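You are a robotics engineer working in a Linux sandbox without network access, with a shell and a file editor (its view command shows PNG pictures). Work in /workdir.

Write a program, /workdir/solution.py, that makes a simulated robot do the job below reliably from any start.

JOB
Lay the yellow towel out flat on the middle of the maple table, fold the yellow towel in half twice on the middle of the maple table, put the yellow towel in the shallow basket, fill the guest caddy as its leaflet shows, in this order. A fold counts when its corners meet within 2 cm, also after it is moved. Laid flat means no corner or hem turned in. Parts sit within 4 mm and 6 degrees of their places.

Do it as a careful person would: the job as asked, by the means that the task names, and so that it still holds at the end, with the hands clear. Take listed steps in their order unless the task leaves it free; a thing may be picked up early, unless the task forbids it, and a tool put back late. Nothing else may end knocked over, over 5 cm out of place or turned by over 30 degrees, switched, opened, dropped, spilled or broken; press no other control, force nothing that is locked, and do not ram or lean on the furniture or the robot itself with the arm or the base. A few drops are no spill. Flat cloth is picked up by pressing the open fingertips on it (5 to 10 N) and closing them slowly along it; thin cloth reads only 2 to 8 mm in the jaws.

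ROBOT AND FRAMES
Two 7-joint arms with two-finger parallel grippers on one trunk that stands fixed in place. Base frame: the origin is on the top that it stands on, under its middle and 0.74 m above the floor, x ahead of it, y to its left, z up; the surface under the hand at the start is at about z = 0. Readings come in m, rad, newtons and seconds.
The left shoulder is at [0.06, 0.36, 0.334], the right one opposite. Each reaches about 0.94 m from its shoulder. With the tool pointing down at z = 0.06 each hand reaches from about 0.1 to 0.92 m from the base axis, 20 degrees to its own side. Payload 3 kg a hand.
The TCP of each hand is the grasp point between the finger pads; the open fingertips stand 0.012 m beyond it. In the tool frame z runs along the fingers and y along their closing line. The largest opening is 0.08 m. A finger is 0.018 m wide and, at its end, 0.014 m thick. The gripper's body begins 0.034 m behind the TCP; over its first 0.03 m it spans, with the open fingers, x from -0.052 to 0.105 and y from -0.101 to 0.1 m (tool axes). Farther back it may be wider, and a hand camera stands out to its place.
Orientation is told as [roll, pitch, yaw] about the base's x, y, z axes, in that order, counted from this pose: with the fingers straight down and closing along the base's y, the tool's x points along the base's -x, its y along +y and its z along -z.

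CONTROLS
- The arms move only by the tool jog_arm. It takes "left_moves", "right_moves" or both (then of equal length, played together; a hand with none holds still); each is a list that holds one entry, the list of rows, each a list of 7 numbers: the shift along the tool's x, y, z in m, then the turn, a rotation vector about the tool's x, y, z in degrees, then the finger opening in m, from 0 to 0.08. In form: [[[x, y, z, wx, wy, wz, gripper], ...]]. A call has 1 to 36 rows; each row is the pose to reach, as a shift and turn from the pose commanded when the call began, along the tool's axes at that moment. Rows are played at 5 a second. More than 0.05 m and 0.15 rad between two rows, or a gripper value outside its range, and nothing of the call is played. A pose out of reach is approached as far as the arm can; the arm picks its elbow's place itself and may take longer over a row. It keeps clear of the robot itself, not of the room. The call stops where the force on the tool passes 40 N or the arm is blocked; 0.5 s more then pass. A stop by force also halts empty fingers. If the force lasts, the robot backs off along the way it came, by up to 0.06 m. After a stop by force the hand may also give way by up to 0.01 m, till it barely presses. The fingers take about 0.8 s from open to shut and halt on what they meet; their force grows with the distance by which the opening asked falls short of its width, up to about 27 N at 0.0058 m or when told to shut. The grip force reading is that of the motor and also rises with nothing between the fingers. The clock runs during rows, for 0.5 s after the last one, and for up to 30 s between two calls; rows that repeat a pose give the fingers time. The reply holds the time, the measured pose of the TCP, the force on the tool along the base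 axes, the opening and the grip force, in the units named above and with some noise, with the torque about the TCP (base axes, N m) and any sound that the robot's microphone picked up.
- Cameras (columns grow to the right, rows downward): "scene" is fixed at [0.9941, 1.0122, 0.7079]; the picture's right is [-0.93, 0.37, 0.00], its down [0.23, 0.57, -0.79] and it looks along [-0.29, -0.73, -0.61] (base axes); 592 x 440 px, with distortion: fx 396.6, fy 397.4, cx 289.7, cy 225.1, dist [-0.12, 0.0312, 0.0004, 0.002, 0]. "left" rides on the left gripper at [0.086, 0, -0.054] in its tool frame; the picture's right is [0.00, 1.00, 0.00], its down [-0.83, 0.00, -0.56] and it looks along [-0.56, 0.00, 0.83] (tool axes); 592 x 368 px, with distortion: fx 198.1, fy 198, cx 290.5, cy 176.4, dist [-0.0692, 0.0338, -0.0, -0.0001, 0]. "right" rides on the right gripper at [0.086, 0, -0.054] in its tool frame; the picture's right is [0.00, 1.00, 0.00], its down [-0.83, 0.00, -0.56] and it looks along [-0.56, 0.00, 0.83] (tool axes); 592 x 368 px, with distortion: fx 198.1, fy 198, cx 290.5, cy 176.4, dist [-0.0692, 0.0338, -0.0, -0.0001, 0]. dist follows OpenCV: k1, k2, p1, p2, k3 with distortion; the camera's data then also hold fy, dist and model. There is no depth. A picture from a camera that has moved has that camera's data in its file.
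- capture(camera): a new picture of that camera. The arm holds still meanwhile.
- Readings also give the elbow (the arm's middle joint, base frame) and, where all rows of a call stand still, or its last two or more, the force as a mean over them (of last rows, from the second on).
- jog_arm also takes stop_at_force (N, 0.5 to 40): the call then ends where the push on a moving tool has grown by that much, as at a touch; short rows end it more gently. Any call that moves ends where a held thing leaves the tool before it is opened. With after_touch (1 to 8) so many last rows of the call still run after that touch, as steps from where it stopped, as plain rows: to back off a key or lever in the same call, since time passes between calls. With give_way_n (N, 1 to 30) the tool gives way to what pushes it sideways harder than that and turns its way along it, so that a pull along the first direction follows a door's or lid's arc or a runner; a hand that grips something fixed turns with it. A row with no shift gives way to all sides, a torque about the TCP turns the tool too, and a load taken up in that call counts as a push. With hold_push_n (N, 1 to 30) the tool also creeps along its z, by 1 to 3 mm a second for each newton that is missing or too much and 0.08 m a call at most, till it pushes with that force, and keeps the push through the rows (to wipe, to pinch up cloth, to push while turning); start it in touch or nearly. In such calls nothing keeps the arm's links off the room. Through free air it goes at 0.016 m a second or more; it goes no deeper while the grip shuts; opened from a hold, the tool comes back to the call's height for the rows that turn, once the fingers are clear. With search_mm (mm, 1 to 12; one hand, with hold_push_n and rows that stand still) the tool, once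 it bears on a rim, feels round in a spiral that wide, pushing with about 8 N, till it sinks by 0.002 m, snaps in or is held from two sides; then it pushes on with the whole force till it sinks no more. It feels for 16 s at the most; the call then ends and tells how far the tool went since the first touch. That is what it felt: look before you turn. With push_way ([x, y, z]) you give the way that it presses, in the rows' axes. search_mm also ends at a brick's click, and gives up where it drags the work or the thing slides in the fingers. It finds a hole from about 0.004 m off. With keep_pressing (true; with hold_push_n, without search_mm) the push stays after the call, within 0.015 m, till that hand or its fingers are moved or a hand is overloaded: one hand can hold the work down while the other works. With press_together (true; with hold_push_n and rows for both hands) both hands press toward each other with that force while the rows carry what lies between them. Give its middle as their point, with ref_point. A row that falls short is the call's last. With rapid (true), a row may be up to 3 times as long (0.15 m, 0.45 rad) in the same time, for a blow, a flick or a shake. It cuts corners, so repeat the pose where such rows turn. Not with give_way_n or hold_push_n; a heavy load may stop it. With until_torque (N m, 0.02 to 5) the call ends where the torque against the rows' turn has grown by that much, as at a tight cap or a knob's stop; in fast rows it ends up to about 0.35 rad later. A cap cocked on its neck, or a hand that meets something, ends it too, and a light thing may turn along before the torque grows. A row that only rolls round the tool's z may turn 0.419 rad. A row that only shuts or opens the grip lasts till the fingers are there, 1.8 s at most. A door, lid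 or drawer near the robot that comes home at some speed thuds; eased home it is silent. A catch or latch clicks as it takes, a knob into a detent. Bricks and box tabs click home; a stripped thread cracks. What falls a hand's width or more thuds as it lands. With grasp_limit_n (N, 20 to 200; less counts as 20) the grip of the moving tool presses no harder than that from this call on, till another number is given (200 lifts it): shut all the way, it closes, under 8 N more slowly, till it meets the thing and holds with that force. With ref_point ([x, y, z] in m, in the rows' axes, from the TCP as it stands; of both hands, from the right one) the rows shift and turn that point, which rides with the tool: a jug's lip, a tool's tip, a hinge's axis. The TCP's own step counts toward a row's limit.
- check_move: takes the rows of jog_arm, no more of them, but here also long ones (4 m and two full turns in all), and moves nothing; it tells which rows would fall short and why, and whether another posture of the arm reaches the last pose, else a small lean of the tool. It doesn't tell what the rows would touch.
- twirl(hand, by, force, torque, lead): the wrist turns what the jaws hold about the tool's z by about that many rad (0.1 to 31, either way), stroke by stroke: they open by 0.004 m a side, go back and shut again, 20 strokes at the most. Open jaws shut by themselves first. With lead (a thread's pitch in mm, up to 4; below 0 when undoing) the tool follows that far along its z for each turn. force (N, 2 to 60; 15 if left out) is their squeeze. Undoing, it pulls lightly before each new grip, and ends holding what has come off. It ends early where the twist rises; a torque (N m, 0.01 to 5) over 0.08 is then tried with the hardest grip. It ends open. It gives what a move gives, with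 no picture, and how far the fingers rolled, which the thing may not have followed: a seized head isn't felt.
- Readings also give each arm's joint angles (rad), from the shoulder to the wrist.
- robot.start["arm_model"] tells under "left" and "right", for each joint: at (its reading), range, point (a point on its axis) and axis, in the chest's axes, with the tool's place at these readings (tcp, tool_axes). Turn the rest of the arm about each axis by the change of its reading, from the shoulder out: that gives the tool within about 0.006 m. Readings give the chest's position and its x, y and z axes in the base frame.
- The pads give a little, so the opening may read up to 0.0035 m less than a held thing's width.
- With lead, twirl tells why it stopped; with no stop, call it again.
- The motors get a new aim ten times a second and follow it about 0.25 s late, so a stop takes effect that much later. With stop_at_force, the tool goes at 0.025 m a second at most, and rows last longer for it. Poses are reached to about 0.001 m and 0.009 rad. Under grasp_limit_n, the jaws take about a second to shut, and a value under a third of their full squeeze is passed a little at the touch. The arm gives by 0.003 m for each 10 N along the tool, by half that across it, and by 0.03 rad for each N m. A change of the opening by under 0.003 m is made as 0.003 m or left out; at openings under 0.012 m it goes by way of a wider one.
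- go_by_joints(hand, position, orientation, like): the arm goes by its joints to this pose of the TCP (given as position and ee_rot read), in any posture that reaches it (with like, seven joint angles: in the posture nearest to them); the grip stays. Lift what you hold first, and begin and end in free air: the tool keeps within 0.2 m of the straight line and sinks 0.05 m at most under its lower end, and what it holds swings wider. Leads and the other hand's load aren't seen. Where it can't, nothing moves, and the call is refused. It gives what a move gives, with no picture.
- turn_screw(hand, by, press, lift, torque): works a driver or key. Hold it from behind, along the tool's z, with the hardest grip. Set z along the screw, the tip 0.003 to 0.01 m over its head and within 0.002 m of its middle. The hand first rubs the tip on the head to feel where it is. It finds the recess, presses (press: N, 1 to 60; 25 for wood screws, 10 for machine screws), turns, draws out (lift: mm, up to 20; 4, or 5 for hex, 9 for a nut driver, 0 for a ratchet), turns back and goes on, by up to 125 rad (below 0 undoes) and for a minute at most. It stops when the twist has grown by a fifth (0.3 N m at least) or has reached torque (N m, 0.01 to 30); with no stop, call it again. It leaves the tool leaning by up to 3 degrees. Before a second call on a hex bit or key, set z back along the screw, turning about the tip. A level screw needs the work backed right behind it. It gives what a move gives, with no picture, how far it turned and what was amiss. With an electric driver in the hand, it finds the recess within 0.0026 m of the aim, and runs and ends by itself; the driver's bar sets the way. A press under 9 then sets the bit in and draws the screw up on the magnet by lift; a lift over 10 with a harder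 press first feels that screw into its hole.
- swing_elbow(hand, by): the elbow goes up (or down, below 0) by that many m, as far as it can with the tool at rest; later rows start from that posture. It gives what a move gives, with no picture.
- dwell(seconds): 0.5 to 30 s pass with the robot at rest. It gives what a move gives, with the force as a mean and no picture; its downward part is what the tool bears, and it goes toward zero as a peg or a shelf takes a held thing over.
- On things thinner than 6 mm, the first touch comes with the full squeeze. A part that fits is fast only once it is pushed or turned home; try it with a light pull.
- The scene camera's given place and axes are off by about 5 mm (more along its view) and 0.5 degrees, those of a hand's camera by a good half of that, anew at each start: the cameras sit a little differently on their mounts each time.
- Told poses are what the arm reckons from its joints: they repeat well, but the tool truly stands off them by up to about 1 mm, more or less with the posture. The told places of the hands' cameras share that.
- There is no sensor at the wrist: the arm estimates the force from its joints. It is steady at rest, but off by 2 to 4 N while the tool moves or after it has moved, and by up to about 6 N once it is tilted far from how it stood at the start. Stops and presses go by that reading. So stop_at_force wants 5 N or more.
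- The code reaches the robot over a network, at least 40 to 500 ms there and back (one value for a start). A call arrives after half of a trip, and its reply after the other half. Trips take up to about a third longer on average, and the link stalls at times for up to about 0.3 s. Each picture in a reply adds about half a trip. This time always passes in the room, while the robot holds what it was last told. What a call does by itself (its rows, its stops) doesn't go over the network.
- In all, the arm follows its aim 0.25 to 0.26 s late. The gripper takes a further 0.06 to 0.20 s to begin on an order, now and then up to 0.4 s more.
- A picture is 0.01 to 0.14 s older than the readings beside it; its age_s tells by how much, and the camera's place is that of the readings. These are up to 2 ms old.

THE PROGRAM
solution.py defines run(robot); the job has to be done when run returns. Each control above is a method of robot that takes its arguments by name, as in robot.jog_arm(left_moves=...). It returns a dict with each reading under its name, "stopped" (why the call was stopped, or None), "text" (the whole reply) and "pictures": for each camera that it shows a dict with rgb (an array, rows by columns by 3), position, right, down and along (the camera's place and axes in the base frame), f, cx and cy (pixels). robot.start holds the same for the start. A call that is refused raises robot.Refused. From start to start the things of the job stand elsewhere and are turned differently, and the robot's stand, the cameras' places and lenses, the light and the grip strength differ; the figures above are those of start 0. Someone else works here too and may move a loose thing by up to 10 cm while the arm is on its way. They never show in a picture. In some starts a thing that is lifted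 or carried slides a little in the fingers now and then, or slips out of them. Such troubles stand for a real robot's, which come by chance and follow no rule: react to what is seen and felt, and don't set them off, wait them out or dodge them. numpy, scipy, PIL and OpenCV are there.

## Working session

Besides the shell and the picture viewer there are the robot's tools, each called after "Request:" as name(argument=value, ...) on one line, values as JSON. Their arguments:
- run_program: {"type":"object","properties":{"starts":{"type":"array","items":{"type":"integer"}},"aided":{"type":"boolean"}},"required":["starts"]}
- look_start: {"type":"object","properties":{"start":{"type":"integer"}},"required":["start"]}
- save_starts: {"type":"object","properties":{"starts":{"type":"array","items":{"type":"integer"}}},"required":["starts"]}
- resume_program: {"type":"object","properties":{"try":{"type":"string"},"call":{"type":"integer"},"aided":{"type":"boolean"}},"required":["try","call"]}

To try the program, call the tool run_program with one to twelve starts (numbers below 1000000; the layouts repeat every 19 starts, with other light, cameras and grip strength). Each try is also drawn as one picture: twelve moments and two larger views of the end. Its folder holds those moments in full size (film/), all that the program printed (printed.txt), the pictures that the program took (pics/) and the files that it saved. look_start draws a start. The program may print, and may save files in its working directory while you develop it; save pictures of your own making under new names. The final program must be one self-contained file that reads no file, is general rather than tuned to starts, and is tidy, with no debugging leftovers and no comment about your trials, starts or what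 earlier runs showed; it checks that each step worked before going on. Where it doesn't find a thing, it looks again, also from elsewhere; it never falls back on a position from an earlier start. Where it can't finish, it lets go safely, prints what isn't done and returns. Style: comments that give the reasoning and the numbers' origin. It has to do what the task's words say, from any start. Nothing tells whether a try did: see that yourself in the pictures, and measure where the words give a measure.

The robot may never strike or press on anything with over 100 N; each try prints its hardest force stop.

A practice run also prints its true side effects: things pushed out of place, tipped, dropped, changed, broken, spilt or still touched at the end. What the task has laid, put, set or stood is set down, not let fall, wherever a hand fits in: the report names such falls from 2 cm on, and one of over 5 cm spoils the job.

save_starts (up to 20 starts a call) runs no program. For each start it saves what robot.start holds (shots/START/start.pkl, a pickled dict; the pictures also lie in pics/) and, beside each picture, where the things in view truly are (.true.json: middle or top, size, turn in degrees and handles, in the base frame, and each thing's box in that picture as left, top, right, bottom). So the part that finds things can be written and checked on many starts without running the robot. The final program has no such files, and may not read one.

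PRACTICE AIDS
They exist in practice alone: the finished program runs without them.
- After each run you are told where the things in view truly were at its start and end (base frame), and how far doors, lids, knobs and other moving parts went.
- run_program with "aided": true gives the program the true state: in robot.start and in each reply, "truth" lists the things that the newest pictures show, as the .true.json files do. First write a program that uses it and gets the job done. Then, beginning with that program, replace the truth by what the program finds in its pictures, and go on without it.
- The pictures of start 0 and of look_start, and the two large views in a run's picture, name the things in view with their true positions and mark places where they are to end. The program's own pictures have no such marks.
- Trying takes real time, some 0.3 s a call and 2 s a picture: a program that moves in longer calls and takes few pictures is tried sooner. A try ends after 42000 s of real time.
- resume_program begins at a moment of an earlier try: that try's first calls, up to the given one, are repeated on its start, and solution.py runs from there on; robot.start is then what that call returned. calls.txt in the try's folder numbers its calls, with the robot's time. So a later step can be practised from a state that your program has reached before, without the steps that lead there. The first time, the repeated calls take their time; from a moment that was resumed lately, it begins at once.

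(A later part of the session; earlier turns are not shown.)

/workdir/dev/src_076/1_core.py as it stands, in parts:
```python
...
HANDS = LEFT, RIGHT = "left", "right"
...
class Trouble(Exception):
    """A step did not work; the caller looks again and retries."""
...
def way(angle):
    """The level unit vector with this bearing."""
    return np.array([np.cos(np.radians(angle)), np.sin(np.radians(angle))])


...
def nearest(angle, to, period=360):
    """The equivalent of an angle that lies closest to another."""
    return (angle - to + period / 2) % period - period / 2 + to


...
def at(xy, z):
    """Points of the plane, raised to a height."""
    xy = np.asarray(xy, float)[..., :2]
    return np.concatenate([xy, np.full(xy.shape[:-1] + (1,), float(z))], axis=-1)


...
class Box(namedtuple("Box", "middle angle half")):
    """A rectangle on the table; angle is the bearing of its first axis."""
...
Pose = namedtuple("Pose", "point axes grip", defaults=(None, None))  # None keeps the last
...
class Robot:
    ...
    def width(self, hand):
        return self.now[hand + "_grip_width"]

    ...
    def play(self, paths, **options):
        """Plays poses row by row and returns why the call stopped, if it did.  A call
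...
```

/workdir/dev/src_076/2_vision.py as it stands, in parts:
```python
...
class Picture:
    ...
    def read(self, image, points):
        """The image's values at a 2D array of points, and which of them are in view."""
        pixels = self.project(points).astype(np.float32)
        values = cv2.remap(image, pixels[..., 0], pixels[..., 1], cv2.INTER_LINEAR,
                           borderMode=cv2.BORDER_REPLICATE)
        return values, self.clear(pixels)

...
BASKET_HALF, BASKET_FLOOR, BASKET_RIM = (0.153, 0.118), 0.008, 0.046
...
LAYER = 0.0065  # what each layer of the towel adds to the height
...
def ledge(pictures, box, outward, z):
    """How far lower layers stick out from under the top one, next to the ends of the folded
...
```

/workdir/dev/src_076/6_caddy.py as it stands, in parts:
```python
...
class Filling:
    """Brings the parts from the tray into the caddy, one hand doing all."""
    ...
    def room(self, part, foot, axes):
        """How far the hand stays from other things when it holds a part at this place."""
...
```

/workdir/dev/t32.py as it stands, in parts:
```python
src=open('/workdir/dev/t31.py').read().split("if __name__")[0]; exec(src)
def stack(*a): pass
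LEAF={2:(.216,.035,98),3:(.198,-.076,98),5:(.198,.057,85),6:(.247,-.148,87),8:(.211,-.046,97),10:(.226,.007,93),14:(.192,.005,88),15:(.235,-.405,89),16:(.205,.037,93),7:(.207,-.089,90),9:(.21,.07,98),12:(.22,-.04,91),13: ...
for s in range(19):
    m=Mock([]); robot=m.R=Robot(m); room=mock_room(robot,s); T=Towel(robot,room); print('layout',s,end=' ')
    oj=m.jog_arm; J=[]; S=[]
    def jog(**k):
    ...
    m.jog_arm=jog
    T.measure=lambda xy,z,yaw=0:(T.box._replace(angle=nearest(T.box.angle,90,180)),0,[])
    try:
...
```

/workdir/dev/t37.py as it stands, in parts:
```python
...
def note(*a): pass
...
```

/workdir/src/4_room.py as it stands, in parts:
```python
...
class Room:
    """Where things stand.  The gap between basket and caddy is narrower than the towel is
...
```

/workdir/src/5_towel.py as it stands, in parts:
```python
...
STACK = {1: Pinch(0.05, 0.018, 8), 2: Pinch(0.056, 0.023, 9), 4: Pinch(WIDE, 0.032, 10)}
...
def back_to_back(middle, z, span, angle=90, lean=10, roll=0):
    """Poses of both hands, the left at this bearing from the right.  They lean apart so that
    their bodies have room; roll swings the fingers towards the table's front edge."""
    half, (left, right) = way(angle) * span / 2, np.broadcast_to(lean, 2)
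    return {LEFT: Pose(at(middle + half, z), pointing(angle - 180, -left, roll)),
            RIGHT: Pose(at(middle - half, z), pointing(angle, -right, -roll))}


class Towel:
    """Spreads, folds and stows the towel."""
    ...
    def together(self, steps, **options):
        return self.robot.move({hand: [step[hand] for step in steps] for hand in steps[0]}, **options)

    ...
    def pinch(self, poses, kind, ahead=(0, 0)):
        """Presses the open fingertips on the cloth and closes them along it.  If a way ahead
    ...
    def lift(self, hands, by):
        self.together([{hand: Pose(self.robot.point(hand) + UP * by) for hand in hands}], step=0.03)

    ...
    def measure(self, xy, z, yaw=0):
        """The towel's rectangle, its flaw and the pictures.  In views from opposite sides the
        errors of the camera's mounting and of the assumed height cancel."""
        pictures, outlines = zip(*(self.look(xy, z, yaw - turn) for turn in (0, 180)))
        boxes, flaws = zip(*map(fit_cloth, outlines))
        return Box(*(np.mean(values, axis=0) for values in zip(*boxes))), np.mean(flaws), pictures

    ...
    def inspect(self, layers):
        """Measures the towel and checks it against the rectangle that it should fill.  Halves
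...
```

```bash
cd /workdir; cat > dev/m_back.py <<'E'
_CAP=620
Filling.run=lambda self:None
Room.return_caddy=lambda self:None
Room.return_basket=lambda self:None
def _unpinch(self,kind,ahead,rear):
    robot,rows=self.robot,{}
    for hand in HANDS:
        point,axes,shut=robot.point(hand),robot.axes(hand),robot.width(hand)
        grips=np.r_[np.linspace(shut+0.003,kind.opening,9),kind.opening]; turn=kind.opening-rear
        rows[hand]=[Pose(point,axes,0.0)]*4+[Pose(point+at(ahead,0)*(turn-shut-abs(g-turn))/2,axes,g) for g in grips]
    robot.play(rows,hold_push_n=kind.push)
    self.lift(HANDS,0.09)
def _cycle(self,box,crease,floor,back):
    robot,kind,basket=self.robot,STACK[4],self.room.basket
    right=np.interp(self.room.y_mid,[0.08,0.33],[2,20]); lean=max(24-right,10),right
    span,aim=2*box.half[0]-0.05,nearest(basket.angle,90,180)
    line=box.middle+(box.half[1]-kind.opening/2-0.007)*way(crease)
    stack(self,'start' if not floor else 'again',crease)
    self.pinch(back_to_back(line,kind.z+floor,span,crease-90,lean),kind,way(crease))
    stack(self,'pinch',crease)
    low=max(robot.point(hand)[2] for hand in HANDS)+BASKET_FLOOR-floor+0.002
    def over(*path): return [back_to_back(basket.middle+u*way(aim-90),z,span,aim,lean) for u,z in path]
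    self.together([back_to_back(line,0.15+floor,span,crease-90,lean)],step=0.025)
    self.together(over((0.16,0.15),(0.12,0.12)),step=0.03)
    self.together(over((0.06,0.085),(0.025,0.06),(0.0,low+0.01),(-0.033-back,low+0.008)),step=0.014)
    self.ends=self.ends+aim+90-crease
    stack(self,'drag ',aim+90)
    if back:
        for u in (-0.033-back/2,-0.033):
            self.together(over((u,low+0.008)),step=0.003); stack(self,'back ',aim+90)
    self.together(over((-0.033,low)),step=0.004); stack(self,'down ',aim+90)
    if not all(map(self.holds,HANDS)): raise Trouble("the towel slid out of the fingers")
    _unpinch(self,kind,way(aim+90),0.04)
    stack(self,'open ',aim+90)
    z=BASKET_FLOOR+4*LAYER-0.003
    new,flaw,pictures=self.measure(basket.middle,z,25); crease=nearest(new.angle+90,aim+90,180)
    note('smooth',(new.half-self.box.half)*2000,flaw*1000,(new.middle-basket.middle)@way(aim-90)*1000,'ledge',ledge(pictures,new,crease+180,z)*1000)
    return new,crease
def _stow(self):
    box=self.box=self.inspect(4)
    box,crease=_cycle(self,box,box.angle+90,0,0.014)
    _cycle(self,box,crease,BASKET_FLOOR,0)
Towel.stow=_stow
Towel.check_stowed=lambda self:None
E
python3 build.py final; cat > dev/t42.py <<'E'
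src=open('/workdir/dev/t32.py').read()
src=src.replace("def stack(*a): pass","def stack(*a): pass\nexec(open('/workdir/dev/m_back.py').read())\nledge=lambda *a:0.\nTowel.ends=0\n").replace("T.measure=lambda xy,z,yaw=0:(T.box._replace(angle=nearest(T.box.angle,90,180)),0,[])","T.measure=lambda xy,z,yaw=0:(T.box._replace(angle=nearest(T.box.angle,90,180)) if yaw==0 else Box(xy,65,T.box.half),0,[])")
exec(src)
E
python3 dev/t32.py | cut -c1-200 | sed 's/j5,6.*basket/basket/'; python3 dev/t42.py | sed 's/j5,6.*basket/basket/'
```

```text
unused set() set()
1744 lines
[np.float64(-0.035), np.float64(0.035)]
[np.float64(-0.037), np.float64(0.031)]
layout 0 basket [0.473 0.365] stretch [0.362 0.537] [0.516 0.658] leaflet 52 gap 0.02
layout 1 stretch right [0.773 0.144 0.103] 0.7
stretch right [0.773 0.144 0.083] 0.703
basket [0.46  0.423] stretch [0.358 0.597] [0.509 0.673] leaflet 3 gap 0.02
layout 2 stretch right [0.773 0.155 0.236] 0.701
stretch right [0.773 0.155 0.236] 0.701
stretch right [0.773 0.155 0.236] 0.701
stretch right [0.773 0.155 0.236] 0.701
stretch right [0.773 0.155 0.215] 0.7
stretch right [0.773 0.155 0.172] 0.701
stretch right [0.773 0.155 0.151] 0.702
stretch right [0.773 0.155 0.164] 0.701
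stretch right [0.773 0.155 0.164] 0.701
stretch right [0.773 0.155 0.164] 0.701
stretch right [0.773 0.155 0.164] 0.701
stretch right [0.773 0.155 0.144] 0.702
stretch right [0.773 0.155 0.124] 0.704
stretch right [0.773 0.155 0.103] 0.707
stretch right [0.773 0.155 0.083] 0.71
stretch right [0.757 0.155 0.073] 0.702
basket [0.459 0.432] stretch [0.361 0.605] [0.508 0.68 ] leaflet 34 gap 0.02
layout 3 basket [0.473 0.371] stretch [0.363 0.541] [0.515 0.662] leaflet 99 gap 0.02
layout 4 basket [0.469 0.394] stretch [0.357 0.564] [0.512 0.666] leaflet 24 gap 0.02
layout 5 stretch right [0.773 0.155 0.236] 0.701
stretch right [0.773 0.155 0.236] 0.701
stretch right [0.773 0.155 0.236] 0.701
stretch right [0.773 0.155 0.236] 0.701
stretch right [0.773 0.155 0.215] 0.7
stretch right [0.773 0.155 0.172] 0.701
stretch right [0.773 0.155 0.151] 0.702
stretch right [0.773 0.155 0.164] 0.701
stretch right [0.773 0.155 0.164] 0.701
stretch right [0.773 0.155 0.164] 0.701
stretch right [0.773 0.155 0.164] 0.701
stretch right [0.773 0.155 0.144] 0.702
stretch right [0.773 0.155 0.124] 0.704
stretch right [0.773 0.155 0.103] 0.707
stretch right [0.773 0.155 0.083] 0.71
stretch right [0.757 0.155 0.073] 0.702
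basket [0.467 0.449] stretch [0.376 0.605] [0.508 0.689] leaflet 6 gap 0.02
layout 6 basket [0.473 0.267] stretch [0.353 0.476] [0.534 0.608] leaflet 87 gap 0.02
layout 7 basket [0.462 0.372] stretch [0.353 0.558] [0.512 0.656] leaflet 81 gap 0.02
layout 8 basket [0.475 0.36 ] stretch [0.361 0.532] [0.517 0.655] leaflet 73 gap 0.02
layout 9 stretch right [0.773 0.155 0.236] 0.701
stretch right [0.773 0.155 0.236] 0.701
stretch right [0.773 0.155 0.236] 0.701
stretch right [0.773 0.155 0.236] 0.701
stretch right [0.773 0.155 0.215] 0.7
stretch right [0.773 0.155 0.172] 0.701
stretch right [0.773 0.155 0.151] 0.702
stretch right [0.773 0.155 0.164] 0.701
stretch right [0.773 0.155 0.164] 0.701
stretch right [0.773 0.155 0.164] 0.701
stretch right [0.773 0.155 0.164] 0.701
stretch right [0.773 0.155 0.144] 0.702
stretch right [0.773 0.155 0.124] 0.704
stretch right [0.773 0.155 0.103] 0.707
stretch right [0.773 0.155 0.083] 0.71
stretch right [0.757 0.155 0.073] 0.702
basket [0.468 0.45 ] stretch [0.377 0.605] [0.508 0.69 ] leaflet 34 gap 0.02
layout 10 stretch right [0.773 0.155 0.236] 0.701
stretch right [0.773 0.155 0.236] 0.701
stretch right [0.773 0.155 0.236] 0.701
stretch right [0.773 0.155 0.236] 0.701
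stretch right [0.773 0.155 0.215] 0.7
stretch right [0.773 0.155 0.172] 0.701
stretch right [0.773 0.155 0.151] 0.702
stretch right [0.773 0.155 0.164] 0.701
stretch right [0.773 0.155 0.164] 0.701
stretch right [0.773 0.155 0.164] 0.701
stretch right [0.773 0.155 0.164] 0.701
stretch right [0.773 0.155 0.144] 0.702
stretch right [0.773 0.155 0.124] 0.704
stretch right [0.773 0.155 0.103] 0.707
stretch right [0.773 0.155 0.083] 0.71
stretch right [0.757 0.155 0.073] 0.702
basket [0.457 0.427] stretch [0.356 0.605] [0.508 0.674] leaflet 21 gap 0.02
layout 11 stretch right [0.773 0.149 0.124] 0.701
stretch right [0.773 0.149 0.103] 0.703
stretch right [0.773 0.149 0.083] 0.706
basket [0.459 0.426] stretch [0.358 0.601] [0.509 0.675] leaflet 2 gap 0.02
layout 12 basket [0.474 0.363] stretch [0.362 0.534] [0.517 0.656] leaflet 51 gap 0.02
layout 13 basket [0.473 0.367] stretch [0.362 0.538] [0.516 0.659] leaflet 59 gap 0.02
layout 14 stretch right [0.773 0.143 0.083] 0.702
basket [0.463 0.428] stretch [0.362 0.596] [0.509 0.679] leaflet 32 gap 0.02
layout 15 basket [0.469 0.066] stretch [0.361 0.386] [0.611 0.521] leaflet 144 gap 0.02
layout 16 stretch right [0.773 0.155 0.236] 0.701
stretch right [0.773 0.155 0.236] 0.701
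stretch right [0.773 0.155 0.236] 0.701
stretch right [0.773 0.155 0.236] 0.701
stretch right [0.773 0.155 0.215] 0.7
stretch right [0.773 0.155 0.172] 0.701
stretch right [0.773 0.155 0.151] 0.702
stretch right [0.773 0.155 0.164] 0.701
stretch right [0.773 0.155 0.164] 0.701
stretch right [0.773 0.155 0.164] 0.701
stretch right [0.773 0.155 0.164] 0.701
stretch right [0.773 0.155 0.144] 0.702
stretch right [0.773 0.155 0.124] 0.704
stretch right [0.773 0.155 0.103] 0.707
stretch right [0.773 0.155 0.083] 0.71
stretch right [0.757 0.155 0.073] 0.702
basket [0.458 0.43 ] stretch [0.359 0.605] [0.508 0.678] leaflet 26 gap 0.02
layout 17 basket [0.475 0.37 ] stretch [0.365 0.537] [0.516 0.662] leaflet 48 gap 0.02
layout 18 basket [0.473 0.367] stretch [0.362 0.538] [0.516 0.659] leaflet 67 gap 0.02
[np.float64(-0.035), np.float64(0.035)]
[np.float64(-0.037), np.float64(0.031)]
layout 0 basket [0.473 0.365] stretch [0.37  0.537] [0.516 0.658] leaflet 57 gap 0.02
layout 1 stretch right [0.773 0.144 0.103] 0.7
stretch right [0.773 0.144 0.083] 0.703
basket [0.46  0.423] stretch [0.366 0.597] [0.509 0.673] leaflet 8 gap 0.02
layout 2 stretch right [0.773 0.155 0.236] 0.701
stretch right [0.773 0.155 0.236] 0.701
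stretch right [0.773 0.155 0.236] 0.701
stretch right [0.773 0.155 0.236] 0.701
stretch right [0.773 0.155 0.215] 0.7
stretch right [0.773 0.155 0.172] 0.701
stretch right [0.773 0.155 0.151] 0.702
stretch right [0.773 0.155 0.164] 0.701
stretch right [0.773 0.155 0.164] 0.701
stretch right [0.773 0.155 0.164] 0.701
stretch right [0.773 0.155 0.164] 0.701
stretch right [0.773 0.155 0.144] 0.702
stretch right [0.773 0.155 0.124] 0.704
stretch right [0.773 0.155 0.103] 0.707
stretch right [0.773 0.155 0.083] 0.71
stretch right [0.757 0.155 0.073] 0.702
basket [0.459 0.432] stretch [0.37  0.605] [0.508 0.68 ] leaflet 39 gap 0.02
layout 3 basket [0.473 0.371] stretch [0.372 0.541] [0.515 0.662] leaflet 104 gap 0.02
layout 4 basket [0.469 0.394] stretch [0.366 0.564] [0.512 0.666] leaflet 28 gap 0.02
layout 5 stretch right [0.773 0.155 0.236] 0.701
stretch right [0.773 0.155 0.236] 0.701
stretch right [0.773 0.155 0.236] 0.701
stretch right [0.773 0.155 0.236] 0.701
stretch right [0.773 0.155 0.215] 0.7
stretch right [0.773 0.155 0.172] 0.701
stretch right [0.773 0.155 0.151] 0.702
stretch right [0.773 0.155 0.164] 0.701
stretch right [0.773 0.155 0.164] 0.701
stretch right [0.773 0.155 0.164] 0.701
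stretch right [0.773 0.155 0.164] 0.701
stretch right [0.773 0.155 0.144] 0.702
stretch right [0.773 0.155 0.124] 0.704
stretch right [0.773 0.155 0.103] 0.707
stretch right [0.773 0.155 0.083] 0.71
stretch right [0.757 0.155 0.073] 0.702
basket [0.467 0.449] stretch [0.384 0.605] [0.508 0.689] leaflet 11 gap 0.02
layout 6 basket [0.473 0.267] stretch [0.364 0.476] [0.534 0.608] leaflet 86 gap 0.02
layout 7 basket [0.462 0.372] stretch [0.362 0.558] [0.512 0.656] leaflet 83 gap 0.02
layout 8 basket [0.475 0.36 ] stretch [0.37  0.532] [0.517 0.655] leaflet 79 gap 0.02
layout 9 stretch right [0.773 0.155 0.236] 0.701
stretch right [0.773 0.155 0.236] 0.701
stretch right [0.773 0.155 0.236] 0.701
stretch right [0.773 0.155 0.236] 0.701
stretch right [0.773 0.155 0.215] 0.7
stretch right [0.773 0.155 0.172] 0.701
stretch right [0.773 0.155 0.151] 0.702
stretch right [0.773 0.155 0.164] 0.701
stretch right [0.773 0.155 0.164] 0.701
stretch right [0.773 0.155 0.164] 0.701
stretch right [0.773 0.155 0.164] 0.701
stretch right [0.773 0.155 0.144] 0.702
stretch right [0.773 0.155 0.124] 0.704
stretch right [0.773 0.155 0.103] 0.707
stretch right [0.773 0.155 0.083] 0.71
stretch right [0.757 0.155 0.073] 0.702
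basket [0.468 0.45 ] stretch [0.385 0.605] [0.508 0.69 ] leaflet 39 gap 0.02
layout 10 stretch right [0.773 0.155 0.236] 0.701
stretch right [0.773 0.155 0.236] 0.701
stretch right [0.773 0.155 0.236] 0.701
stretch right [0.773 0.155 0.236] 0.701
stretch right [0.773 0.155 0.215] 0.7
stretch right [0.773 0.155 0.172] 0.701
stretch right [0.773 0.155 0.151] 0.702
stretch right [0.773 0.155 0.164] 0.701
stretch right [0.773 0.155 0.164] 0.701
stretch right [0.773 0.155 0.164] 0.701
stretch right [0.773 0.155 0.164] 0.701
stretch right [0.773 0.155 0.144] 0.702
stretch right [0.773 0.155 0.124] 0.704
stretch right [0.773 0.155 0.103] 0.707
stretch right [0.773 0.155 0.083] 0.71
stretch right [0.757 0.155 0.073] 0.702
basket [0.457 0.427] stretch [0.365 0.605] [0.508 0.674] leaflet 26 gap 0.02
layout 11 stretch right [0.773 0.149 0.124] 0.701
stretch right [0.773 0.149 0.103] 0.703
stretch right [0.773 0.149 0.083] 0.706
basket [0.459 0.426] stretch [0.367 0.601] [0.509 0.675] leaflet 7 gap 0.02
layout 12 basket [0.474 0.363] stretch [0.37  0.534] [0.517 0.656] leaflet 55 gap 0.02
layout 13 basket [0.473 0.367] stretch [0.37  0.538] [0.516 0.659] leaflet 66 gap 0.02
layout 14 stretch right [0.773 0.143 0.083] 0.702
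basket [0.463 0.428] stretch [0.371 0.596] [0.509 0.679] leaflet 39 gap 0.02
layout 15 basket [0.469 0.066] stretch [0.375 0.386] [0.611 0.521] leaflet 146 gap 0.02
layout 16 stretch right [0.773 0.155 0.236] 0.701
stretch right [0.773 0.155 0.236] 0.701
stretch right [0.773 0.155 0.236] 0.701
stretch right [0.773 0.155 0.236] 0.701
stretch right [0.773 0.155 0.215] 0.7
stretch right [0.773 0.155 0.172] 0.701
stretch right [0.773 0.155 0.151] 0.702
stretch right [0.773 0.155 0.164] 0.701
stretch right [0.773 0.155 0.164] 0.701
stretch right [0.773 0.155 0.164] 0.701
stretch right [0.773 0.155 0.164] 0.701
stretch right [0.773 0.155 0.144] 0.702
stretch right [0.773 0.155 0.124] 0.704
stretch right [0.773 0.155 0.103] 0.707
stretch right [0.773 0.155 0.083] 0.71
stretch right [0.757 0.155 0.073] 0.702
basket [0.458 0.43 ] stretch [0.367 0.605] [0.508 0.678] leaflet 31 gap 0.02
layout 17 basket [0.475 0.37 ] stretch [0.373 0.537] [0.516 0.662] leaflet 45 gap 0.02
layout 18 basket [0.473 0.367] stretch [0.37  0.538] [0.516 0.659] leaflet 73 gap 0.02
```

```bash
cd /workdir; cp -r src dev/src_077; python3 build.py dev/m_back.py
```

```text
1901 lines
```

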